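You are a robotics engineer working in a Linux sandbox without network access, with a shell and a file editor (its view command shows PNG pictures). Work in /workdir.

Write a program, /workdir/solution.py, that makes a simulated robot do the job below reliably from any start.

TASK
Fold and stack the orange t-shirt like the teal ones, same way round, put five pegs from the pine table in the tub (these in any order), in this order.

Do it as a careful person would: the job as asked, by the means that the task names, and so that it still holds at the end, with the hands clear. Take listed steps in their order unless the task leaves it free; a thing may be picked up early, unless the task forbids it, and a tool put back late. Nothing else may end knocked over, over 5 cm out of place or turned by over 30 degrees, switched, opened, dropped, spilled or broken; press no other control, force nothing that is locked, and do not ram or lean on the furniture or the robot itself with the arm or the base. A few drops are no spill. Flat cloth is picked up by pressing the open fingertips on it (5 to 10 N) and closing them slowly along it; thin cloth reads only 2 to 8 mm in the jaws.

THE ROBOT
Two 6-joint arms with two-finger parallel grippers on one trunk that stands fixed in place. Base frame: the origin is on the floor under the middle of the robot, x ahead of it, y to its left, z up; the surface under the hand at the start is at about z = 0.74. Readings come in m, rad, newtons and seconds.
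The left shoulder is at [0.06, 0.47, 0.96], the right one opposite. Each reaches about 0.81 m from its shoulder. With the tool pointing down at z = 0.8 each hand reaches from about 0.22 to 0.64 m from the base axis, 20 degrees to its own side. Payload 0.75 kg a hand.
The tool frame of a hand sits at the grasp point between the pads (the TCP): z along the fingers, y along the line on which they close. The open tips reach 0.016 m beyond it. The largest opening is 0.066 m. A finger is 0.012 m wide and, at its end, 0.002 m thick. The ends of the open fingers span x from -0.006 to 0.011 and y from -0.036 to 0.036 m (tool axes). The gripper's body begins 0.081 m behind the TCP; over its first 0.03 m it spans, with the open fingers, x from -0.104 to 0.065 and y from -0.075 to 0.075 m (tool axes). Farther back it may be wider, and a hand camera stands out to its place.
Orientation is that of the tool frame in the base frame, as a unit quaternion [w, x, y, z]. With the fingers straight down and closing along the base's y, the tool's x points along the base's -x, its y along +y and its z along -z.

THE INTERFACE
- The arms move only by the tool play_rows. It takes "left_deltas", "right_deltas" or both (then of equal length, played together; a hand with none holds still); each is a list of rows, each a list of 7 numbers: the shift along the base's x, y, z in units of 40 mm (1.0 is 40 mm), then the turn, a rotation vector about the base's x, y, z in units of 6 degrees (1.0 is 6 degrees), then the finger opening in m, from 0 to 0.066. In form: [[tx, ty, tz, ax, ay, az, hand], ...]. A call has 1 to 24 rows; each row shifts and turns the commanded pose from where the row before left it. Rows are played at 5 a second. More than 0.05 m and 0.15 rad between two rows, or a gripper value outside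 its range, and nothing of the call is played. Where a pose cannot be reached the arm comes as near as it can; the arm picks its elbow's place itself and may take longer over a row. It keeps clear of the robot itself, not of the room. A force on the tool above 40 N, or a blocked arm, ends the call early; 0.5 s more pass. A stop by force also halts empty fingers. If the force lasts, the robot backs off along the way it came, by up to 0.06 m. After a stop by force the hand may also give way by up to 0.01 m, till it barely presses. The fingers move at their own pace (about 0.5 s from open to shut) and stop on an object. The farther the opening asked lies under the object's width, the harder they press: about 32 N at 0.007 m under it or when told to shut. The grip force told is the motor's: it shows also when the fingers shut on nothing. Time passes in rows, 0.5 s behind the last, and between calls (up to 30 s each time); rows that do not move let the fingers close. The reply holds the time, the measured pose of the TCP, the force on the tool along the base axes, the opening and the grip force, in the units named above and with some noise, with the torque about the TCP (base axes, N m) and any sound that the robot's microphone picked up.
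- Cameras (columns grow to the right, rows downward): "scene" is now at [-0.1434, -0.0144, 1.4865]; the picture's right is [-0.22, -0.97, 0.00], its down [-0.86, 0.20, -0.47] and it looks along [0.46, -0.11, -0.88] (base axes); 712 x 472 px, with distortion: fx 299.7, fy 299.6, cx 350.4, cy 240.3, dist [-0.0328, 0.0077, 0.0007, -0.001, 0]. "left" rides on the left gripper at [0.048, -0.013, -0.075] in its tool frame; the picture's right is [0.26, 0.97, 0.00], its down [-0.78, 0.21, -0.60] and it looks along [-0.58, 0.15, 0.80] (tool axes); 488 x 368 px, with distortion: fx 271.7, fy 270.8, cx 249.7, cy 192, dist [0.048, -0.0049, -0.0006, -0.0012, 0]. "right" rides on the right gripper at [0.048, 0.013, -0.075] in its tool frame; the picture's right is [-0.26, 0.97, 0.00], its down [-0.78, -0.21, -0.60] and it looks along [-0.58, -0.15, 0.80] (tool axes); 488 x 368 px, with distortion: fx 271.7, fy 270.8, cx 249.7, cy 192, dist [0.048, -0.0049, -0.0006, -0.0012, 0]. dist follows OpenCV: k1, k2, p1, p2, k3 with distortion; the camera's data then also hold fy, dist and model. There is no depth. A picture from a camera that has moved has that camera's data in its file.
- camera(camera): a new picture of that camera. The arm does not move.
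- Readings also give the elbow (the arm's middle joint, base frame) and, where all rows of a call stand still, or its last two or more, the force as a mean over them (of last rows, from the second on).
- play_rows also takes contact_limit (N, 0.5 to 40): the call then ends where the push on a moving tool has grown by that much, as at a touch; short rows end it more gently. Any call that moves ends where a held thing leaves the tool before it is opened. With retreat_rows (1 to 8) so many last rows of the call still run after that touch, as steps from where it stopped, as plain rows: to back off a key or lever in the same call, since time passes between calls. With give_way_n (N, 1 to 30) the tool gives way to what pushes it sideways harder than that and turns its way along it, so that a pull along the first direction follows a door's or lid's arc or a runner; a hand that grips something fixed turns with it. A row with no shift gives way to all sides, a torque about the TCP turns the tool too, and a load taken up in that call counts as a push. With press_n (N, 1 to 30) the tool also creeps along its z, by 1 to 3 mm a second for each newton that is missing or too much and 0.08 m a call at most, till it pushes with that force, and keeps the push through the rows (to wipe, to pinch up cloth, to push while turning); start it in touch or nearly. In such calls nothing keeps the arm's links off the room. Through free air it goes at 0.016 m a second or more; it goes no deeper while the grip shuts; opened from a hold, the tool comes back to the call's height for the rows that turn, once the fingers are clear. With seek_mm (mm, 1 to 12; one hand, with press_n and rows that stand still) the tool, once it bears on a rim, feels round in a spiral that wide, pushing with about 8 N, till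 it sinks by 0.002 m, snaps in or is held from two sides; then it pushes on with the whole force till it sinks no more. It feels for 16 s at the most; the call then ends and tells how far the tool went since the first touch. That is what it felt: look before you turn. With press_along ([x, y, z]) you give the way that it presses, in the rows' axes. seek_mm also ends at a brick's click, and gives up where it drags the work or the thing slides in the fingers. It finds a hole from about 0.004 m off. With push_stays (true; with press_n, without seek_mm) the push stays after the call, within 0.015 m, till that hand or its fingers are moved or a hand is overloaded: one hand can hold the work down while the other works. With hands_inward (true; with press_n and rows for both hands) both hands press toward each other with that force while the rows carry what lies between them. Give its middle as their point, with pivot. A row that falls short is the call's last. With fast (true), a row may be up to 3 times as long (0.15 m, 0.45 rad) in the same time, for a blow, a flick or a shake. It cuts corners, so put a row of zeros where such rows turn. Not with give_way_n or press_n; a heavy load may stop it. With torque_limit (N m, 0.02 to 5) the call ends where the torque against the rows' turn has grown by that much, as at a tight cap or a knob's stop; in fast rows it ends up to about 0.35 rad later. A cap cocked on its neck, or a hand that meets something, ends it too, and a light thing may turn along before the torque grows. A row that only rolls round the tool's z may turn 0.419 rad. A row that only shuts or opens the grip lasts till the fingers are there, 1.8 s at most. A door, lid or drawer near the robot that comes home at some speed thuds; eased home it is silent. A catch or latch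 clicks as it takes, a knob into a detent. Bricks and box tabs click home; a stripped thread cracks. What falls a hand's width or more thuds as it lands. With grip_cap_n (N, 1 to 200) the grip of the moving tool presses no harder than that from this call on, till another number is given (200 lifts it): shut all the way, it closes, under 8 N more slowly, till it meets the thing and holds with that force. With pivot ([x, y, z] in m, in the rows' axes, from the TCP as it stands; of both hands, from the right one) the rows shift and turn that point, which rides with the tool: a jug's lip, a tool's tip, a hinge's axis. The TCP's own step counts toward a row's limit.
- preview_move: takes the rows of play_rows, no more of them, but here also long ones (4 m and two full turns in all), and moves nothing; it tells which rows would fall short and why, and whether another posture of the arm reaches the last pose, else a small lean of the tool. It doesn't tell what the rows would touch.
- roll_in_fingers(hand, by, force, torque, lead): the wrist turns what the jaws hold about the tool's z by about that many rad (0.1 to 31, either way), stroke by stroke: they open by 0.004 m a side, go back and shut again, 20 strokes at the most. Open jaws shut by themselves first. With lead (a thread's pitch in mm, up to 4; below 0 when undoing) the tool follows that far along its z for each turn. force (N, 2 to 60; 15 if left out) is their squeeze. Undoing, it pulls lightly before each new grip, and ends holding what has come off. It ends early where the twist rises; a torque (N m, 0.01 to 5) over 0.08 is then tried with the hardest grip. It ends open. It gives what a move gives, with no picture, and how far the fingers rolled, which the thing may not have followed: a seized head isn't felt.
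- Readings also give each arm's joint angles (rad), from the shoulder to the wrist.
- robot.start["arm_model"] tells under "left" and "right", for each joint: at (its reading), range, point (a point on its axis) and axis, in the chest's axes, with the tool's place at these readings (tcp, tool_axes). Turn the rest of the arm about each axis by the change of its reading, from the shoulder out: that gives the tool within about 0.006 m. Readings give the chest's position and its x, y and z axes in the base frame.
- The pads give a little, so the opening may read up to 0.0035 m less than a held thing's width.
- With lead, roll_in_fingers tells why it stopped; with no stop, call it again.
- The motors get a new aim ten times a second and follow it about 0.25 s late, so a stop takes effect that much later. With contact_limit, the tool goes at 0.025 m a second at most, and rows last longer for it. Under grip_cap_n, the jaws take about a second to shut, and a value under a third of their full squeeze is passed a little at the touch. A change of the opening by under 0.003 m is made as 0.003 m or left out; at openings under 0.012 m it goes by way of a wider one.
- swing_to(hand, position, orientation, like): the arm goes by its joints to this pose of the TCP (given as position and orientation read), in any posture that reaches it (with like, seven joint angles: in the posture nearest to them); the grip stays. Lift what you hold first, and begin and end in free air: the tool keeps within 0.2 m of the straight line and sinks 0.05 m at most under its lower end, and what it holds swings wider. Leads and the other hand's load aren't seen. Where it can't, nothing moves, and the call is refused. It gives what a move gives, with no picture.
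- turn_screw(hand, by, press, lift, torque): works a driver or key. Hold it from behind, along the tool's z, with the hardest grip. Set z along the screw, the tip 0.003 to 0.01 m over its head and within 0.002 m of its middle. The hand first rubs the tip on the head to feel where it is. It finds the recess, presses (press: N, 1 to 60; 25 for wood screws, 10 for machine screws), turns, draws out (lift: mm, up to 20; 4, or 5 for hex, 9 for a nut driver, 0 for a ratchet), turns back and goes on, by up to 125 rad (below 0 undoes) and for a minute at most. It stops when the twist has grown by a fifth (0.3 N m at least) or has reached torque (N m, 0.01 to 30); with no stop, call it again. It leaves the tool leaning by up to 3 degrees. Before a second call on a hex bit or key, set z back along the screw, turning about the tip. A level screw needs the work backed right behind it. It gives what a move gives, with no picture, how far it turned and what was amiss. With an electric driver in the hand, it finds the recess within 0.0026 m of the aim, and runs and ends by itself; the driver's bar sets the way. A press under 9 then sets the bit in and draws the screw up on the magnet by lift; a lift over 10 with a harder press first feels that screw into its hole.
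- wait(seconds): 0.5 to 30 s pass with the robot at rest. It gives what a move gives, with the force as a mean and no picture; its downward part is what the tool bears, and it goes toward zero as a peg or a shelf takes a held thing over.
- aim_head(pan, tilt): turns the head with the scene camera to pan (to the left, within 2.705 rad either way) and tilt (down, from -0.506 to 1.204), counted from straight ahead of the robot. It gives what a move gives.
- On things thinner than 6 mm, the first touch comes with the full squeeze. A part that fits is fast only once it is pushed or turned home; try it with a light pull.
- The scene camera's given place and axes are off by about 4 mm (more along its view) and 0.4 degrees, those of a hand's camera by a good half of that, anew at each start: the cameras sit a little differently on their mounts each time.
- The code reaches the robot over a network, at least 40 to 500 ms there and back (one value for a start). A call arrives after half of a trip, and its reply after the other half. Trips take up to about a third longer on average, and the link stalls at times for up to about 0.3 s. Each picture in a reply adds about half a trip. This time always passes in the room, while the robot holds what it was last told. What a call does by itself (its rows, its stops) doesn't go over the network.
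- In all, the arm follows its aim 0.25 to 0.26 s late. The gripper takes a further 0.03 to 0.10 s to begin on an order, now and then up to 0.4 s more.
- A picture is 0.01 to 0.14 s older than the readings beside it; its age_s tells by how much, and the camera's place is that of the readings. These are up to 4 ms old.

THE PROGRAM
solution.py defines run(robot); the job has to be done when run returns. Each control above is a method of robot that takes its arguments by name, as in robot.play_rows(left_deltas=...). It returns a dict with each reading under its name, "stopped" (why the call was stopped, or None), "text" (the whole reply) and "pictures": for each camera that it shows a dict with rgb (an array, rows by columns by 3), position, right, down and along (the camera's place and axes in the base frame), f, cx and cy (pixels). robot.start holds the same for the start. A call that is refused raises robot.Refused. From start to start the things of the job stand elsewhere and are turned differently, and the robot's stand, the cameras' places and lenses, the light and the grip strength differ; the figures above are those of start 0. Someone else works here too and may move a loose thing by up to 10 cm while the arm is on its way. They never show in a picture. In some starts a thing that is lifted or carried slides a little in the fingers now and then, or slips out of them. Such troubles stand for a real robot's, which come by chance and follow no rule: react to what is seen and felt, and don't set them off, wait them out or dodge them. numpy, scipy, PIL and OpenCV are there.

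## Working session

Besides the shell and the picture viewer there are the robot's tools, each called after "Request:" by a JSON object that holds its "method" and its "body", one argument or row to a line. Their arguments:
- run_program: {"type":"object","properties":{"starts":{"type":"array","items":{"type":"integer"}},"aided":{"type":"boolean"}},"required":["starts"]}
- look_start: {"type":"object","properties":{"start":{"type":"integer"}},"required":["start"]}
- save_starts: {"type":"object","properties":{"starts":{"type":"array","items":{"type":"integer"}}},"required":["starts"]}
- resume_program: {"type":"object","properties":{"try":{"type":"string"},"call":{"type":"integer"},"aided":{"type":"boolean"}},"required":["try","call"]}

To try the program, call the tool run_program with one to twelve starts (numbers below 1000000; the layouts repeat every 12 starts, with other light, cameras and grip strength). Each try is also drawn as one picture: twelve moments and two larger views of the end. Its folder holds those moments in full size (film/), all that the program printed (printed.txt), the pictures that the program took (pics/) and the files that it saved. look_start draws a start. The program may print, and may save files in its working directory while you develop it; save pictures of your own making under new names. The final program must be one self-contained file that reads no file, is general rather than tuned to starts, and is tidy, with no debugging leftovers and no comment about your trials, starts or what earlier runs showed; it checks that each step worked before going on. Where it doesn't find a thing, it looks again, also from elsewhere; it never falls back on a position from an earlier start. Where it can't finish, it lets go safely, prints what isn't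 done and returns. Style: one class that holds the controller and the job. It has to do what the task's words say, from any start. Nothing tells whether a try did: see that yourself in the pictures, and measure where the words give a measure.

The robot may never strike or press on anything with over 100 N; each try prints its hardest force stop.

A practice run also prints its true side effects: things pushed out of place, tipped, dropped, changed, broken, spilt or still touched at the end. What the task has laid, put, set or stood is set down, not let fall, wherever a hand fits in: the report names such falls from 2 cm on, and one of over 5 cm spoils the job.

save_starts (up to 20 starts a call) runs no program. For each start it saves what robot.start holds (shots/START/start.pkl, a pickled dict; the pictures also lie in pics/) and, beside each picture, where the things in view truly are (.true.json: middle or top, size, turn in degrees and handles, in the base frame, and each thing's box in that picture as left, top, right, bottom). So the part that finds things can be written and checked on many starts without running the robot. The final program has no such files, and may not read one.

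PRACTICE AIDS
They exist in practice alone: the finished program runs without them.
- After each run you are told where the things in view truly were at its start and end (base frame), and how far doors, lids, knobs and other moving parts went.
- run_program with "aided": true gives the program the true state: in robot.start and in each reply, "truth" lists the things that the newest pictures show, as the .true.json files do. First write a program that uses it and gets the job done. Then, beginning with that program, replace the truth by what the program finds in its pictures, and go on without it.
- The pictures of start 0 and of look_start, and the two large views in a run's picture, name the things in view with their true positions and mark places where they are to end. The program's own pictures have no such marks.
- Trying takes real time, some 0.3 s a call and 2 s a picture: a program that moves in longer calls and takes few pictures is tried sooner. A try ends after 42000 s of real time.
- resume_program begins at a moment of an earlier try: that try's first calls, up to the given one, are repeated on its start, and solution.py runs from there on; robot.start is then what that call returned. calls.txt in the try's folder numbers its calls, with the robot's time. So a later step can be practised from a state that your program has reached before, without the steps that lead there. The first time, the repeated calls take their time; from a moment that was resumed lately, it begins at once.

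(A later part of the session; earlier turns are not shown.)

```bash
cd /workdir; ls; wc -l src/*.py; cat src/a_base.py
```

```text
carry.py
colstat.py
dev
dry.py
ends.py
ev.py
grips.py
laid.py
land.py
lg.py
lib.py
mk.py
mont.py
pics
pv.py
rep.py
runs
shots
sn.py
snaps.py
solution.py
src
start0
t1.py
t2.py
t3.py
  449 src/a_base.py
  300 src/b_shirt.py
  127 src/c_pegs.py
   13 src/v12.py
   11 src/v13.py
   14 src/v14.py
    8 src/v15.py
   10 src/v16.py
   64 src/z_dev.py
  996 total
"""Fold the orange t-shirt, stack it on the teal pile, then put five pegs in the tub.

Points and directions on the table are complex numbers (x + iy in the base frame) and heights
count from the table top. A frame is (origin, direction); on the shirt the real axis runs from the
hem to the collar. A hand's pose is (fingertip position, rotation, opening).
"""
import re

import cv2
import numpy as np
from scipy.spatial.transform import Rotation

TABLE = 0.74
HANDS = ('left', 'right')
SIDE = {'left': 1, 'right': -1}
SHOULDER = {'left': 0.06 + 0.47j, 'right': 0.06 - 0.47j}
SHOULDER_Z, UPPER_ARM, FOREARM, WRIST_TO_TIP, TCP_TO_TIP = 0.96, 0.3059, 0.2999, 0.2157, 0.016
OPEN = 0.066
# How far friction keeps the wrist, the elbow, the shoulder and the waist behind their commands (rad).
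PLAY = np.array([0.01, 0.017, 0.017, 0.007])
# Where to look from: the head's pan and tilt, and places for the hands' cameras.
GAZES = ((-0.2, 0.92), (-0.55, 1.0), (0.25, 0.9))
LOOKOUTS = {'left': (0.3 + 0.15j, 0.3 + 0.4j, 0.6 + 0.3j), 'right': (0.42 - 0.2j, 0.42 - 0.55j)}
DOWN = Rotation.from_matrix(np.diag([-1.0, 1.0, -1.0]))

# The left half of the flat shirt's outline, from the middle of the hem to the middle of the neck.
HEM, ARMPIT, CUFF_LOW, CUFF_HIGH = 0.1665j, 0.268 + 0.1665j, 0.253 + 0.203j, 0.347 + 0.257j
SEAM, NECK_SIDE, NECK = 0.41 + 0.142j, 0.452 + 0.055j, 0.435 + 0j
FLAT = np.array([0, HEM, ARMPIT, CUFF_LOW, CUFF_HIGH, SEAM, NECK_SIDE, NECK])
# The folded shirt: half its width, its length, its far corner, and the height of the pile.
HALF_WIDTH, LENGTH, CORNER, PILE_TOP = 0.0945, 0.229, 0.433, 0.042
CREASE, MIDDLE = NECK_SIDE.real - LENGTH, NECK_SIDE.real - LENGTH / 2
# The left half of the outline with that side folded in, and with the hem folded up too.
STRIP = np.array([0, 1j * HALF_WIDTH, CORNER + 1j * HALF_WIDTH, NECK_SIDE, NECK])
PACKET = STRIP + [CREASE, CREASE, 0, 0, 0]
PEG_LENGTH, PEG_WIDTH, PEG_HEIGHT = 0.072, 0.022, 0.016
TUB_SIDE, TUB_HEIGHT = 0.11, 0.045
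TUB = TUB_SIDE / 2 * np.array([-1 + 1j, 1 + 1j, 1 - 1j, -1 - 1j, -1 + 1j])


def unit(z):
    return z / np.abs(z)


def dot(a, b):
    return (a * np.conj(b)).real


def mirror(z, side):
    return np.real(z) + 1j * side * np.imag(z)


def place(frame, z):
    return frame[0] + frame[1] * z


def local(frame, z):
    return (z - frame[0]) / frame[1]


def xyz(z, height):
    return np.stack(np.broadcast_arrays(np.real(z), np.imag(z), TABLE + np.asarray(height)), -1)


def flat(point):
    return point[..., 0] + 1j * point[..., 1]


def tool(facing, lean=0j):
    """Fingers down and closing across `facing`, then tilted by |lean| rad to point along `lean`."""
    return (Rotation.from_rotvec([np.imag(lean), -np.real(lean), 0])
            * Rotation.from_euler('z', np.angle(facing)) * DOWN)


def posture(rotation):
    """The facing and the lean from which `tool` makes this rotation."""
    fingers = rotation.apply([0, 0, 1])
    lean = flat(fingers) / np.sinc(np.arccos(min(1, -fingers[2])) / np.pi)
    return -flat((DOWN * tool(1, lean).inv() * rotation).apply([1, 0, 0])), lean


def joints(hand, tip, rotation):
    """Angles, places and axes of the wrist, the elbow, the shoulder and the waist for a pose."""
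    shoulder, fingers = xyz(SHOULDER[hand], SHOULDER_Z - TABLE), rotation.apply([0, 0, 1])
    wrist = tip - WRIST_TO_TIP * fingers
    span, out = np.linalg.norm(wrist - shoulder), unit(flat(wrist - shoulder))
    bend = np.arccos(min(1, (UPPER_ARM ** 2 + span ** 2 - FOREARM ** 2) / (2 * UPPER_ARM * span)))
    pitch = np.arccos((wrist - shoulder)[2] / span) - bend
    elbow = shoulder + UPPER_ARM * np.array([out.real * np.sin(pitch), out.imag * np.sin(pitch), np.cos(pitch)])
    hinge, level = np.cross(wrist - elbow, fingers), [-out.imag, out.real, 0]
    angles = [np.arctan2(np.linalg.norm(hinge), (wrist - elbow) @ fingers), 2 * bend, pitch, np.angle(out)]
    axes = [hinge / (np.linalg.norm(hinge) + 1e-3), level, level, [0, 0, 1]]
    return np.array(angles), [wrist, elbow, shoulder, shoulder], np.array(axes)


def between(hand, a, b, f):
    """The pose at a share of the way between two others; the wrist never turns through its stop."""
    yaws, leans = [], []
    for tip, rotation, _ in (a, b):
        (facing, lean), outward = posture(rotation), flat(tip) - SHOULDER[hand]
        yaws.append(np.angle(outward) + np.angle(facing / outward))
        leans.append(lean)
    return a[0] + f * (b[0] - a[0]), tool(np.exp(1j * np.dot(yaws, [1 - f, f])), np.dot(leans, [1 - f, f])), b[2]


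def border(corners, step=0.012):
    """Points along a line of corners, with the normals to its left."""
    points, normals = [], []
    for a, b in zip(corners[:-1], corners[1:]):
        n = max(1, int(abs(b - a) / step))
        points += [a + (b - a) * (k + 0.5) / n for k in range(n)]
        normals += [1j * unit(b - a)] * n
    return np.array(points), np.array(normals)


def both_sides(left, right=None):
    """The whole outline from its left half and its right half (given as on the left)."""
    return np.r_[left, np.conj(left if right is None else right)[-2::-1]]


def half(corners, side):
    """A piece of the left outline, or the same piece of the right one."""
    return mirror(np.array(corners), side)[::side]


def packet_slack(points, normals):
    """A folded shirt may be wider and longer than it should."""
    return [np.abs(normals.imag) > 0.99, np.abs(normals.imag) < 0.99]


class Job:
    def __init__(self, robot):
        self.robot = robot
        self.state = robot.start
        self.command = {hand: (*self.measured(hand), OPEN) for hand in HANDS}
        self.sent = dict(self.command)
        self.lead = {hand: np.zeros(4) for hand in HANDS}
        self.wood, self.gaze = {}, None
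        for camera, picture in robot.start['pictures'].items():
            self.develop(camera, picture)

    # ------------------------------------------------------------------ arms

    def measured(self, hand):
        w, x, y, z = self.state[hand + '_orientation']
        rotation = Rotation.from_quat([x, y, z, w])
        return self.state[hand + '_position'] + rotation.apply([0, 0, TCP_TO_TIP]), rotation

    def lag(self, hand):
        """How far the soft arm has stayed behind its command."""
        return self.command[hand][0] - self.measured(hand)[0]

    def opening(self, hand):
        return self.state[hand + '_opening']

    def shifted(self, hand, by=0j, up=0.0, opening=None):
        tip, rotation, now = self.command[hand]
        return tip + [np.real(by), np.imag(by), up], rotation, now if opening is None else opening

    @staticmethod
    def reaches(hand, tip, rotation):
        wrist, elbow, shoulder, _ = joints(hand, tip, rotation)[0]
        return wrist < 2.12 and elbow > 0.62 and shoulder < 1.38

    def lean_for(self, hand, point, heights, lean=0j, along=None):
        """`lean`, with as much added outward (or along a given line) as the arm needs to get there."""
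        outward = unit(point - SHOULDER[hand])
        way = outward if along is None else along * np.sign(dot(along, outward))
        for _ in range(90):
            rotation = tool(1, lean)
            if all(self.reaches(hand, xyz(point, h), rotation) for h in heights):
                break
            lean = lean + 0.02 * way
            lean *= min(1, 0.85 / max(abs(lean), 1e-6))
        return lean

    def aim(self, hand, point, height, facing, opening, lean=0j):
        lean = self.lean_for(hand, point, (height, height - 0.012), lean)
        return xyz(point, height), tool(facing, lean), opening

    def steps(self, paths, step):
        """Cuts the hands' ways through their poses into rows that they take together.

        A row holds for each hand the pose wanted, the pose to send and the joints' lead: each joint
        is sent ahead, the way it moves, by as much as its friction will hold it back.
        """
        def advance(hand, state, pose):
            angles, pivots, axes = joints(hand, *pose[:2])
            lead = np.clip(state[2] + 3 * (angles - joints(hand, *state[0][:2])[0]), -PLAY, PLAY)
            tip, rotation, opening = pose
            for pivot, turn in zip(pivots, Rotation.from_rotvec(axes * lead[:, None])):
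                tip, rotation = pivot + turn.apply(tip - pivot), turn * rotation
            return pose, (tip, rotation, opening), lead

        def short_enough(a, b):
            return (np.linalg.norm(b[0][0] - a[0][0]) <= step + 1e-6 and np.linalg.norm(b[1][0] - a[1][0]) < 0.047
                    and (b[1][1] * a[1][1].inv()).magnitude() < 0.148)

        rows = [{hand: (self.command[hand], self.sent[hand], self.lead[hand]) for hand in paths}]
        for poses in zip(*paths.values()):
            first, done, stride = rows[-1], 0.0, 1.0
            while done < 1:
                f = min(1.0, done + stride)
                row = {hand: advance(hand, rows[-1][hand], between(hand, first[hand][0], pose, f))
                       for hand, pose in zip(paths, poses)}
                if stride < 1e-3 or all(short_enough(rows[-1][hand], row[hand]) for hand in paths):
                    rows.append(row)
                    done, stride = f, stride * 1.4
                else:
                    stride *= 0.8
        return rows[1:]

    def deltas(self, paths):
        arguments = {}
        for hand, path in paths.items():
            poses = [self.sent[hand], *path]
            tcp = [tip - rotation.apply([0, 0, TCP_TO_TIP]) for tip, rotation, _ in poses]
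            arguments[hand + '_deltas'] = [
                np.r_[(tcp[k + 1] - tcp[k]) / 0.04, (pose[1] * poses[k][1].inv()).as_rotvec() / np.radians(6),
                      pose[2]].tolist() for k, pose in enumerate(path)]
        return arguments

    def move(self, paths, step=0.04, **options):
        """Takes the hands through their poses together. False if they didn't get to the end."""
        rows, misses = self.steps(paths, step), 0
        while rows and misses < 4:
            self.state = self.robot.play_rows(**self.deltas({h: [row[h][1] for row in rows[:24]] for h in paths}), **options)
            short = dict(re.findall(r'(left|right) hand out of reach\D*(\d+)', self.state['text']))
            played = min(24, len(rows), *map(int, short.values()))
            for hand in paths:
                self.command[hand], self.sent[hand], self.lead[hand] = rows[played - 1][hand]
            for hand in paths if self.state['stopped'] else short:
                self.command[hand] = self.sent[hand] = (*self.measured(hand), self.command[hand][2])
                self.lead[hand] = np.zeros(4)
            if self.state['stopped']:
                return False
            rows, misses = rows[played:], misses + bool(short)
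            if short:
                rows = self.steps({hand: [row[hand][0] for row in rows] for hand in paths}, step)
        return not rows

    def settle(self, *hands):
        """Makes up for the lag, so that the hands come to where they were sent."""
        self.move({hand: [(self.command[hand][0] + np.clip(self.lag(hand), -0.03, 0.03), *self.command[hand][1:])]
                   for hand in hands})

    def possible(self, hand, *poses):
        """Whether the arm gets through these poses, clear of the robot's own body."""
        return 'fall short' not in self.robot.preview_move(**self.deltas({hand: poses}))['text']

    def go(self, hand, *poses, step=0.04, **options):
        return self.move({hand: poses}, step, **options)

    def lifted(self, hand, height):
        """The hand's pose raised to this height, drawn in a little if the arm is stretched."""
        tip, rotation, opening = self.command[hand]
        point = flat(tip)
        while not self.reaches(hand, xyz(point, height), rotation) and abs(point - SHOULDER[hand]) > 0.3:
            point -= 0.005 * unit(point - SHOULDER[hand])
        return xyz(point, max(height, tip[2] - TABLE)), rotation, opening

    def park(self, *hands):
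        rests = {hand: self.aim(hand, 0.26 + 0.48j * SIDE[hand], 0.28, 1, OPEN) for hand in hands}
        self.move({hand: [self.lifted(hand, 0.14), rest] for hand, rest in rests.items()
                   if not np.allclose(rest[0], self.command[hand][0])}, 0.045)

    def watch(self, hand, point, height, distance, facing=1):
        """A hand camera's picture of a place, from as nearly above as the arm can get."""
        side = SIDE[hand]
        for tilt in np.arange(0, 1.2, 0.04):
            rotation = tool(facing, facing * (-0.47 - 0.11j * side) + tilt * unit(point - SHOULDER[hand]))
            camera = xyz(point, height) - distance * rotation.apply([-0.45, 0.11 * side, 0.886])
            tip = camera - rotation.apply([0.048, -0.013 * side, -0.091])
            if self.reaches(hand, tip, rotation):
                break
        self.go(hand, self.lifted(hand, 0.14), (tip, rotation, OPEN), step=0.045)
        return self.photo(hand)

    @staticmethod
    def stiffness(hand, point):
        return 1400 * (0.47 / np.clip(abs(point - SHOULDER[hand]), 0.24, 0.6)) ** 1.5

    def press(self, targets, force):
        """Sets the fingertips down from just above: targets gives each hand's point and height."""
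        self.move({hand: [(xyz(point, height + 0.002 - force / self.stiffness(hand, point)) + self.lag(hand) * [0.35, 0.35, 1],
                           *self.command[hand][1:])] for hand, (point, height) in targets.items()}, 0.012)
        for _ in range(4):
            missing = {hand: force + 5 - self.state[hand + '_contact_force'][2] for hand in targets}
            deeper = {hand: np.clip(need / self.stiffness(hand, targets[hand][0]), -0.004, 0.006)
                      for hand, need in missing.items() if not -8 < need < 3}
            if not deeper:
                break
            self.move({hand: [self.shifted(hand, up=-depth)] for hand, depth in deeper.items()})

    # ------------------------------------------------------------------ cameras

    def develop(self, camera, picture):
        """Adds 'tone': redness, blueness and brightness of each pixel against the bare table."""
        rgb = cv2.GaussianBlur(picture['rgb'].astype(np.float32), (0, 0), 0.6 if camera == 'scene' else 1.0) + 4
        red, blue, light = np.log(rgb[..., 0] / rgb[..., 1]), np.log(rgb[..., 2] / rgb[..., 1]), rgb.mean(-1)
        wood = (blue < -0.14) & (red > -0.05) & (red < 0.32) & (light > 0.4 * np.percentile(light, 90))
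        if wood.mean() > 0.05:
            self.wood[camera] = [np.median(channel[wood]) for channel in (red, blue, light)]
        red0, blue0, light0 = self.wood.get(camera, (0.14, -0.29, np.percentile(light, 80)))
        return dict(picture, camera=camera, tone=np.dstack([red - red0, blue - blue0, light / light0]).astype(np.float32))

    def photo(self, camera):
        return self.develop(camera, self.robot.camera(camera=camera)['pictures'][camera])

    @staticmethod
    def sample(view, points, height):
        """The tones that the picture shows at a 2-D array of table points; black where it has none."""
        ray = xyz(points, height) - view['position']
        depth = np.maximum(ray @ view['along'], 1e-3)
        x, y = ray @ view['right'] / depth, ray @ view['down'] / depth
        k1, k2, p1, p2, k3 = view['dist']
        r = np.minimum(x * x + y * y, 3)
        gain = 1 + r * (k1 + r * (k2 + r * k3))
        column = view['f'] * (x * gain + 2 * p1 * x * y + p2 * (r + 2 * x * x)) + view['cx']
        row = view['fy'] * (y * gain + p1 * (r + 2 * y * y) + 2 * p2 * x * y) + view['cy']
        tone = cv2.remap(view['tone'], column.astype(np.float32), row.astype(np.float32), cv2.INTER_LINEAR,
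                         borderValue=(-0.15, 0.3, 0))
        return tone[..., 0], tone[..., 1], tone[..., 2]

    def colour(self, view, name, points, height):
        """How much each point has of that colour (1 is all of it), and whether anything hides it."""
        red, blue, light = self.sample(view, points, height)
        amount = {'orange': red / 0.4,
                  'teal': np.minimum(-red / 0.66, (0.95 - blue) / 0.4),
                  'blue': np.minimum(blue - 0.25, -2.5 * red) / 0.6,
                  'white': np.minimum(np.minimum(blue / 0.27, (0.6 - blue) / 0.27), light / 1.1)}[name]
        hidden = (light < 0.12) | (light < 0.6) & (blue > 0.16) & (red > -0.35)
        return amount, hidden | (name == 'white') & (blue > 0.6)

    def edges(self, view, name, points, normals, height, reach):
        """How far along each normal the colour ends; NaN where no clear edge is seen."""
        pitch, clear = (0.001, 7) if view['camera'] == 'scene' else (0.0005, 8)
        t = np.arange(-reach - clear * pitch, reach + clear * pitch, pitch)
        amount, hidden = self.colour(view, name, points[:, None] + t * normals[:, None], np.reshape(height, (-1, 1)))
        found = np.full(len(points), np.nan)
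        for i, (a, unseen) in enumerate(zip(amount, hidden)):
            drops = np.nonzero((a[clear:-clear - 1] >= 0.5) & (a[clear + 1:-clear] < 0.5))[0] + clear
            for k in sorted(drops, key=lambda j: abs(t[j])):
                if ((a[k - clear:k - 3] > 0.6).all() and (a[k + 4:k + clear + 1] < 0.45).all()
                        and not unseen[k + 4:k + clear + 1].any()):
                    found[i] = t[k] + pitch * (a[k] - 0.5) / (a[k] - a[k + 1])
                    break
        return found

    @staticmethod
    def skyline(view, points, normals, low, high):
        """The height at which the camera sees an edge: its foot if it faces the camera, else its top."""
        toward = dot(normals, flat(np.array(view['position'])) - points) / (view['position'][2] - TABLE)
        return np.interp(toward, [-0.15, 0.15], [high, low])

    @staticmethod
    def solve(design, gaps, damping):
        weights = np.ones(len(gaps))
        for _ in range(8):
            x = np.linalg.solve((design.T * weights) @ design + np.diag(damping), (design.T * weights) @ gaps)
            weights = 1 / (1 + ((design @ x - gaps) / 0.003) ** 2)
        return x

    def fit(self, view, name, frame, corners, heights, slack=lambda points, normals: []):
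        """Fits an outline to the picture. `slack` gives ways in which it may swell along its normals.

        Returns the frame, how far it swelled in each way, and the share of the outline that matched.
        """
        points, normals = border(corners)
        swell = np.reshape(slack(points, normals), (-1, len(points))).T.astype(float)
        sizes, match = np.zeros(swell.shape[1]), 0.0
        for reach in (0.045, 0.03, 0.02, 0.012, 0.012):
            p, n = place(frame, points + normals * (swell @ sizes)), frame[1] * normals
            gaps = self.edges(view, name, p, n, self.skyline(view, p, n, *heights), reach)
            seen, centre = ~np.isnan(gaps), p.mean()
            if seen.sum() < 8:
                return frame, sizes, 0.0
            design = np.c_[n.real, n.imag, dot(1j * (p - centre), n), swell][seen]
            x = self.solve(design, gaps[seen], [0.05, 0.05, 5e-4] + [0.05] * len(sizes))
            turn = np.exp(1j * x[2])
            frame = (centre + x[0] + 1j * x[1] + (frame[0] - centre) * turn, frame[1] * turn)
            sizes, match = sizes + x[3:], (np.abs(design @ x - gaps[seen]) < 0.007).sum() / len(points)
        return frame, sizes, match

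    def offset(self, view, name, points, normals, heights, reach=0.03):
        """How far these points of an edge lie from where they are expected, and the normals of those seen."""
        offset = 0j
        if not len(points):
            return offset, normals
        for span in (reach, reach / 2, 0.01):
            gaps = self.edges(view, name, points + offset, normals, self.skyline(view, points, normals, *heights), span)
            seen = ~np.isnan(gaps)
            offset += complex(*self.solve(np.c_[normals.real, normals.imag][seen], gaps[seen], [0.2, 0.2]))
        return offset, normals[seen]

    def peek(self, hand, name, corners, heights):
        """How far a piece of outline near the fingers lies from where it is expected, or None."""
        offset, seen = self.offset(self.photo(hand), name, *border(corners, 0.005), heights)
        return offset if len(seen) >= 5 else None

    @staticmethod
    def grid(centre, half_x, half_y, pitch):
        """Table points as an image: rows run along x, columns along y."""
        return centre + np.arange(-half_x, half_x, pitch)[:, None] + 1j * np.arange(-half_y, half_y, pitch)

    def mask(self, view, name, points, height):
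        """1 where the points have that colour, -1 where they have another, 0 where they are hidden."""
        amount, hidden = self.colour(view, name, points, height)
        return np.where(hidden, 0, np.where(amount > 0.5, 1, -1)).astype(np.float32)

    @staticmethod
    def search(mask, points, corners, turns, rim=0):
        """The frame that lays an outline best on the mask, and how well (1 at best).

        Colour within `rim` pixels around the outline counts against it.
        """
        pitch = (points[1, 0] - points[0, 0]).real
        centre = complex(corners.real.max() + corners.real.min(), 0) / 2
        size = int(np.abs(corners - centre).max() / pitch) + rim + 2
        inside, outside = np.pad(mask, size), np.pad(np.maximum(mask, 0), size)
        best = (-np.inf, None)
        for direction in np.exp(1j * np.asarray(turns)):
            shape = (corners - centre) * direction / pitch + size * (1 + 1j)
            template = np.zeros((2 * size + 1,) * 2, np.float32)
            cv2.fillPoly(template, [np.round(np.c_[shape.imag, shape.real] * 16).astype(np.int32)], 1, shift=4)
            scores = cv2.matchTemplate(inside, template, cv2.TM_CCORR)
            if rim:
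                ring = cv2.dilate(template, np.ones((2 * rim + 1,) * 2)) - template
                scores -= cv2.matchTemplate(outside, ring, cv2.TM_CCORR)
            _, score, _, (column, row) = cv2.minMaxLoc(scores / template.sum())
            if score > best[0]:
                best = (score, (points[row, column] - centre * direction, direction))
        return best[1], best[0]

    def survey(self, gaze=GAZES[0]):
        """A picture of the table with both hands out of the way."""
        self.park(*HANDS)
        if gaze != self.gaze:
            self.state, self.gaze = self.robot.aim_head(pan=gaze[0], tilt=gaze[1]), gaze
        return self.photo('scene')

    def locate(self, what, hand, finder, *details):
        """Looks from one place after another till the finder sees its thing. Gives the picture too."""
        for place_to_look in GAZES + LOOKOUTS[hand]:
            view = self.survey(place_to_look) if place_to_look in GAZES else self.watch(hand, place_to_look, 0, 0.45)
            found = finder(view, *details)
            if found:
                return view, found
        raise RuntimeError(f'{what} could not be found')
```

```bash
cd /workdir; cat src/b_shirt.py
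```

```text
    # ------------------------------------------------------------------ cloth handling

    def pinch(self, grips, force):
        """Presses open fingers on the cloth and shuts them. Returns where each hand found its place.

        A grip holds: point, height, facing, lean, width, anchor (the way to the finger that stays put,
        or 0) and outline with its heights (a piece of the cloth's edge to aim by). Without that edge
        in view, or with no cloth in the jaws, the hands come away again and the result is None.
        """
        def above(grip, rise, offset=0j):
            return xyz(grip['point'] + offset, grip['height'] + rise), tool(grip['facing'], grip['lean']), grip['width']

        low = {hand: grip['heights'][1] + 0.02 for hand, grip in grips.items()}
        self.move({hand: [self.aim(hand, g['point'], 0.15, g['facing'], g['width'], g['lean']),
                          above(g, low[hand] + 0.04), above(g, low[hand])] for hand, g in grips.items()})
        offsets = {hand: self.peek(hand, 'orange', g['outline'], g['heights']) for hand, g in grips.items()}
        if None in offsets.values():
            return None
        if max(map(abs, offsets.values())) > 0.004:
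            self.move({hand: [above(g, low[hand] + 0.012, offsets[hand]), above(g, low[hand] - 0.004, offsets[hand])]
                       for hand, g in grips.items()})
        self.press({hand: (g['point'] + offsets[hand], g['height']) for hand, g in grips.items()}, force)
        paths = {}
        for hand, grip in grips.items():
            tip, rotation, width = self.command[hand]
            across = rotation.apply([0, width / 2, 0])
            across = np.r_[across[:2] * np.sign(dot(flat(across), grip['anchor'])), -abs(across[2])]
            paths[hand] = [(tip + f * across, rotation, width * (1 - f) * (width * (1 - f) > 0.0124))
                           for f in (0.16, 0.32, 0.48, 0.64, 0.8, 0.92, 1, 1)]
        self.move(paths)
        for way in self.V['regrip']:
            loose = [hand for hand in grips if self.state[hand + '_gripper_force'] < 12]
            self.move({hand: [self.shifted(hand, opening=o) for o in (0.0035 if way == 'c' else self.opening(hand) + 0.0032, 0, 0)] for hand in loose})
        self.move({hand: [self.shifted(hand, up=0.004 - self.lag(hand)[2])] * 2 for hand in grips})
        if self.holds_cloth(*grips):
            return offsets
        self.let_go(*grips)
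        return None

    def holds_cloth(self, *hands):
        return min(map(self.opening, hands)) > 0.0008

    def let_go(self, *hands, opening=0.03):
        """Opens the fingers and draws them back along their length."""
        self.move({hand: [self.shifted(hand, opening=opening)] for hand in hands})
        paths = {}
        for hand in hands:
            tip, rotation, _ = self.command[hand]
            paths[hand] = [(tip - rotation.apply([0, 0, 0.06]), rotation, opening)]
        self.move(paths, 0.025)

    def slide(self, hand, start, goal, facing, width, height, force):
        """Drags something over the table with the fingertips."""
        lean = self.lean_for(hand, max(start, goal, key=lambda z: abs(z - SHOULDER[hand])), (height - 0.02, 0.06))
        self.go(hand, self.aim(hand, start, 0.12, facing, width, lean),
                *[(xyz(start, height + rise), tool(facing, lean), width) for rise in (0.07, 0.035)])
        self.press({hand: (start, height)}, force)
        self.go(hand, self.shifted(hand, goal - flat(self.command[hand][0])), step=0.015)
        self.go(hand, self.lifted(hand, 0.07))

    # ------------------------------------------------------------------ finding the shirts

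    def find(self, view, name, corners, heights, slack, near=None):
        """The frame and the swelling of an outline, sought on the whole table or near a frame; or None."""
        if near is None:
            turns, points = np.arange(-48, 49, 6), self.grid(0.52 - 0.15j, 0.36, 0.7, 0.006)
        else:
            middle = place(near, (corners.real.min() + corners.real.max()) / 2)
            turns, points = np.degrees(np.angle(near[1])) + np.arange(-28, 29, 4), self.grid(middle, 0.3, 0.3, 0.006)
        frame, cover = self.search(self.mask(view, name, points, np.mean(heights)), points, corners, np.radians(turns))
        frame, sizes, match = self.fit(view, name, frame, corners, heights, slack)
        self.note(f'find {cover:.2f} {match:.2f}')
        return (frame, sizes) if cover > 0.4 and match > 0.25 else None

    def find_shirt(self, view, folded):
        """The shirt, of which the sides in `folded` are folded in."""
        def slack(points, normals):
            fold = np.any([normals.imag * side > 0.99 for side in (0, *folded)], axis=0)
            return [fold, fold * (1 - points.real / CORNER), (normals.real < -0.99) & (len(folded) == 2)]

        halves = [STRIP if side in folded else FLAT for side in (1, -1)]
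        return self.find(view, 'orange', both_sides(*halves), (0.003, 0.008 if folded else 0.004), slack)

    def find_packet(self, view, near, base=0.0):
        return self.find(view, 'orange', both_sides(PACKET), (base + 0.008, base + 0.02), packet_slack, near)

    def find_pile(self, view, near=None):
        return self.find(view, 'teal', both_sides(PACKET), (0.008, 0.034), packet_slack, near)

    def see_shirt(self, folded):
        view, (frame, sizes) = self.locate('the orange shirt', 'right', self.find_shirt, folded)
        return view, frame, sizes

    # ------------------------------------------------------------------ folding the sides

    def shift_shirt(self, frame, goal):
        """Slides the shirt by its two ends, first by the one that pulls the other."""
        for at, pivot in ((0.1, 0.38), (0.36, 0.08))[::-1 if local(frame, goal[0]).real > 0.005 else 1]:
            start, target = place(frame, at), place(goal, at)
            direction = unit((target - place(frame, pivot)) / (at - pivot))
            if abs(target - start) > 0.012:
                self.slide('right', start, target, frame[1] * 1j, 0.02, 0.005, 4)
                frame = (target - direction * at, direction)

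    def edge_grip(self, frame, side, edge, inward, outline):
        """A grip just inside an edge of one side; the edge is given as if on the left."""
        V = self.V
        inward = frame[1] * mirror(inward, side)
        point, facing = place(frame, mirror(edge, side)) + inward * (V['w'] / 2 + V['in']), inward * 1j * side
        return dict(point=point, height=0.002, facing=facing, width=V['w'], anchor=inward, heights=(0.003, 0.003),
                    lean=self.lean_for('right', point, (-0.015, 0.06), along=facing), outline=place(frame, half(outline, side)))

    def cuff_grip(self, frame, side):
        return self.edge_grip(frame, side, (CUFF_LOW + CUFF_HIGH) / 2, 0.5 - 0.866j, [0.2 + HEM, ARMPIT, CUFF_LOW, CUFF_HIGH])

    def stray_grip(self, view, frame, side):
        """A grip on cloth that still lies well outside the fold of that side, or None."""
        points = self.grid(0.23 + 1j * (HALF_WIDTH + 0.1), 0.23, 0.1, 0.004)
        outside = 0.004 * (self.mask(view, 'orange', place(frame, mirror(points, side)), 0.01) > 0).sum(axis=1)
        k = 6 + np.argmax(np.convolve(outside, np.ones(13), 'valid'))
        edge = points[k - 6:k + 7:3, 0] + 1j * outside[k - 6:k + 7:3]
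        self.note(f'stray {side} u={edge[2].real:.2f} {outside[k - 3:k + 4].mean():.3f}')
        return self.edge_grip(frame, side, edge[2], -1j, edge) if outside[k - 3:k + 4].mean() > 0.045 else None

    def lay_over(self, frame, side, grip, force):
        """Pinches an edge and lays it across that side's fold. False if it got no hold."""
        V = self.V
        offsets = self.pinch({'right': grip}, force)
        if offsets is None:
            return False
        held = local(frame, grip['point'] + grip['anchor'] * grip['width'] / 2)
        goal = place(frame, np.conj(held) + 2j * side * V['line'] + V['du']) + offsets['right']
        start, over = flat(self.command['right'][0]), -1j * side * frame[1]
        top, end = V['H'][side > 0] * min(1, 0.4 + abs(goal - start) / 0.3), V['end'][side > 0]
        turn = np.angle(frame[1] ** 2 / grip['facing'] ** 2)
        if not self.go('right', (xyz(start, 0.018), self.command['right'][1], 0)) or not self.holds_cloth('right'):
            self.let_go('right')
            return False
        path = []
        for f in (0.05, 0.12, 0.2, 0.3, 0.42, 0.55, 0.7, 0.85, 1):
            point = start + (goal - start) * f + frame[1] * V['bow'][side > 0] * np.sin(np.pi * f)
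            height = np.interp(f, [0, 0.12, 0.3, 0.55, 1], [0.018, 0.8 * top, top, top, end])
            path.append(self.aim('right', point, height, grip['facing'] * np.exp(1j * turn * f), 0,
                                 grip['lean'] * (1 - f) - over * V['lean'] * f))
        if not self.go('right', *path, step=0.047):
            self.let_go('right')
            return True
        self.note('laid', frame)
        self.go('right', self.shifted('right', up=0.5 * np.clip(self.lag('right')[2], -0.012, 0.012), opening=V['ro']))
        sweep = V['sweep'] * over * np.exp(1j * side * V['sdir'])
        facing, height = grip['facing'] * np.exp(1j * turn), self.command['right'][0][2] - TABLE
        self.go('right', self.aim('right', goal + sweep, height + 0.002, facing, V['ro'], -over * V['lean']), step=0.02)
        self.go('right', self.aim('right', goal + 1.2 * sweep, height + 0.045, facing, 0.02, -over * V['lean']), step=0.025)
        return True

    def fold_side(self, side, folded):
        """Folds one more side in, and then whatever is left lying outside its fold."""
        _, frame, _ = self.see_shirt(folded)
        goal = frame
        while abs(self.cuff_grip(goal, side)['point'] - SHOULDER['right']) > 0.685 and abs(goal[0] - frame[0]) < 0.2:
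            goal = (goal[0] - (0.005 if goal[0].real > 0.235 else 0.005j), goal[1])
        if abs(goal[0] - frame[0]) > 0.018:
            self.shift_shirt(frame, goal)
            _, frame, _ = self.see_shirt(folded)
            self.note('slid', frame, goal)
        grip = self.cuff_grip(frame, side)
        for attempt in range(4):
            if self.lay_over(frame, side, grip, 9 + attempt):
                folded = folded | {side}
            view, frame, _ = self.see_shirt(folded)
            self.note('side', frame)
            grip = self.stray_grip(view, frame, side) if side in folded else self.cuff_grip(frame, side)
            if grip is None:
                return
        raise RuntimeError('a side of the shirt would not stay folded in')

    # ------------------------------------------------------------------ folding the hem up

    def hem_place(self, frame):
        """The nearest frame at which the left hand reaches both the hem and the place where it is laid."""
        origin, direction = frame
        origin += direction * max(0, self.V['x0'] - origin.real)
        for _ in range(60):
            laid = origin + direction * ((self.V['collar'] - origin.real) / direction.real - 0.045 + 0.07j)
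            if abs(origin + direction * (0.03 + 0.07j) - SHOULDER['left']) < 0.645 and abs(laid - SHOULDER['left']) < 0.675:
                break
            origin += 0.005j
        return origin, direction

    def hem_grip(self, frame, sizes, hand, inset):
        V, side, (wide, taper, longer) = self.V, SIDE[hand], sizes
        inward, corner = -1j * side * frame[1], -np.clip(longer, -0.02, 0.01) + 1j * (HALF_WIDTH + wide + taper)
        point = place(frame, mirror(corner + inset, side)) + inward * (V['hL'] - V['hw'] / 2)
        lean = self.lean_for(hand, point, (-0.01, 0.07), 0.44 * inward, along=inward)
        return dict(point=point, height=0.002 + V['hw'] / 2 * np.sin(abs(lean)), facing=frame[1], width=V['hw'], anchor=0j, lean=lean,
                    heights=(0.005, 0.01), outline=place(frame, half([corner.real + 0.02j, corner, corner + 0.07], side)))

    def fold_hem(self):
        """Both hands take the hem, draw the shirt nearer by it and lay it on the shoulders."""
        V = self.V
        for attempt in range(4):
            view, frame, sizes = self.see_shirt({1, -1})
            goal = self.hem_place(frame)
            if abs(goal[0] - frame[0]) > 0.015:
                self.shift_shirt(frame, goal)
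                view, frame, sizes = self.see_shirt({1, -1})
            self.note('strip', frame, goal)
            grips = {hand: self.hem_grip(frame, sizes, hand, V['hu'] + 0.005 * attempt * (1 - 1j)) for hand in HANDS}
            offsets = self.pinch(grips, 9 + attempt)
            if offsets is not None:
                if self.move({hand: [self.shifted(hand, 0.01 * frame[1], 0.03)] for hand in HANDS}, 0.02) and self.holds_cloth(*HANDS):
                    break
                self.let_go(*HANDS)
        else:
            raise RuntimeError('the hem could not be gripped')
        held = {hand: local(frame, grip['point'] + offsets[hand]).imag for hand, grip in grips.items()}

        def carry(*stops):
            """A stop holds the place along the shirt, the height and how far the fingers point inward."""
            return self.move({hand: [(tip + np.clip(self.lag(hand), -0.02, 0.02) * V['comp'], rotation, 0) for tip, rotation, _ in (
                self.aim(hand, place(frame, u + 1j * held[hand]), height, frame[1], 0, -1j * SIDE[hand] * frame[1] * lean)
                for u, height, lean in stops)] for hand in HANDS}, 0.03)

        points, normals = border(both_sides(STRIP[1:] + [0.33 + 1j * sizes[0], 1j * sizes[0], 0, 0]), 0.005)
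        points, normals = place(frame, points), frame[1] * normals
        points += normals * self.edges(view, 'orange', points, normals, 0.006, 0.025)
        known = ~np.isnan(points)
        back = (V['hx'] - frame[0].real) / frame[1].real
        drawn = frame[1] * min(0, back + V['collar'] - V['hx'] - NECK.real)
        kept = carry((max(back, 0.01), 0.13, 0.55)) and carry((back, V['top'], V['tl']))
        drift, seen = self.offset(self.photo('scene'), 'orange', points[known] + drawn, normals[known], (0.006, 0.006), 0.04)
        self.note('top', (frame[0] + drawn, frame[1]), drift / frame[1], seen / frame[1])
        frame = (frame[0] + drawn + drift * (len(seen) >= 5), frame[1])
        kept = kept and carry((0.215, 0.175, 0.5), (0.295, 0.12, 0.42), (0.35, 0.065, 0.38)) and carry((V['ue'], 0.03, 0.38))
        self.let_go(*HANDS, opening=0.025)
        if not kept:
            print('The hem slipped before it was laid down.')
        return frame

    # ------------------------------------------------------------------ stacking

    def route(self, start, heading, pile, end):
        """The crease's way, straight on and then round to the right onto the pile from behind.

        The shirt follows the hand like a trailer. Gives places, headings and the distances gone.
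        """
        V = self.V
        radius, trail = V['R'], 0.125
        first = start + heading * (V['run'] - trail - 1j * radius)
        for straight in np.arange(V['straight'], 0.055, -0.01):
            second = end + pile[1] * (trail + straight + 1j * radius)
            if abs(second - SHOULDER['right']) + np.hypot(radius, trail) < 0.67:
                break
        across = unit(second - first)
        away = heading * (across / heading) ** np.linspace(0, 1, 20)
        home = across * (-pile[1] / across) ** np.linspace(0, 1, 20)
        points = np.r_[start, first + away * (trail + 1j * radius), second + home * (trail + 1j * radius), end]
        return points, np.r_[heading, away, home, -pile[1]], np.r_[0, np.cumsum(np.abs(np.diff(points)))]

    def stack(self, frame):
        """Draws the folded shirt by its crease over itself, so that the collar comes up, and onto the pile."""
        V = self.V
        for attempt in range(3):
            view, (frame, sizes) = self.locate('the folded shirt', 'right', self.find_packet, frame)
            pile = (self.find_pile(view) or self.locate('the teal pile', 'right', self.find_pile)[1])[0]
            self.note('packet', frame, pile)
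            crease = CREASE - sizes[1]
            point = place(frame, crease + V['cL'] - V['cw'] / 2 + 0.005 * attempt)
            grip = dict(point=point, height=0.004, facing=1j * frame[1], width=V['cw'], anchor=0j, heights=(0.008, 0.025),
                        lean=self.lean_for('right', point, (-0.015, 0.08)), outline=place(frame, crease + np.array([-0.06j, 0.06j])))
            if self.pinch({'right': grip}, 10 + attempt):
                if self.go('right', self.lifted('right', 0.025), step=0.02) and self.holds_cloth('right'):
                    break
                self.let_go('right')
        else:
            raise RuntimeError('the folded shirt could not be gripped')
        points, headings, gone = self.route(flat(self.command['right'][0]), frame[1], pile, place(pile, crease + V['eu']))
        total, (flip, turn, climb), run = gone[-1], V['uh'], V['run']
        lean = min(V['el'], (abs(points[-1] - SHOULDER['right']) - 0.15) / WRIST_TO_TIP)

        def pose(d):
            heading = unit(np.interp(d, gone, headings))
            height = np.interp(d, [0, 0.03, 0.06, 0.12, run - 0.04, run + 0.06, total - 0.48, total - 0.36, total - 0.12, total],
                               [0.025, 0.055, 0.075, flip, flip, turn, turn, climb, climb, V['eh']])
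            return self.aim('right', np.interp(d, gone, points), height, 1j * heading, 0, -heading * np.interp(d, [total - 0.3, total], [0, lean]))

        stages = [0, run, gone[21], total - 0.13, total - 0.025, total]
        for a, b in zip(stages, stages[1:]):
            self.go('right', *map(pose, np.linspace(a, b, int((b - a) / 0.03) + 2)[1:]), step=0.047)
            self.note('carry')
        self.let_go('right', opening=0.035)
        view = self.survey()
        self.find_packet(view, pile, PILE_TOP)
        self.note('end', pile)

    def shirt(self):
        self.fold_side(-1, set())
        self.fold_side(1, {-1})
        self.stack(self.fold_hem())
```

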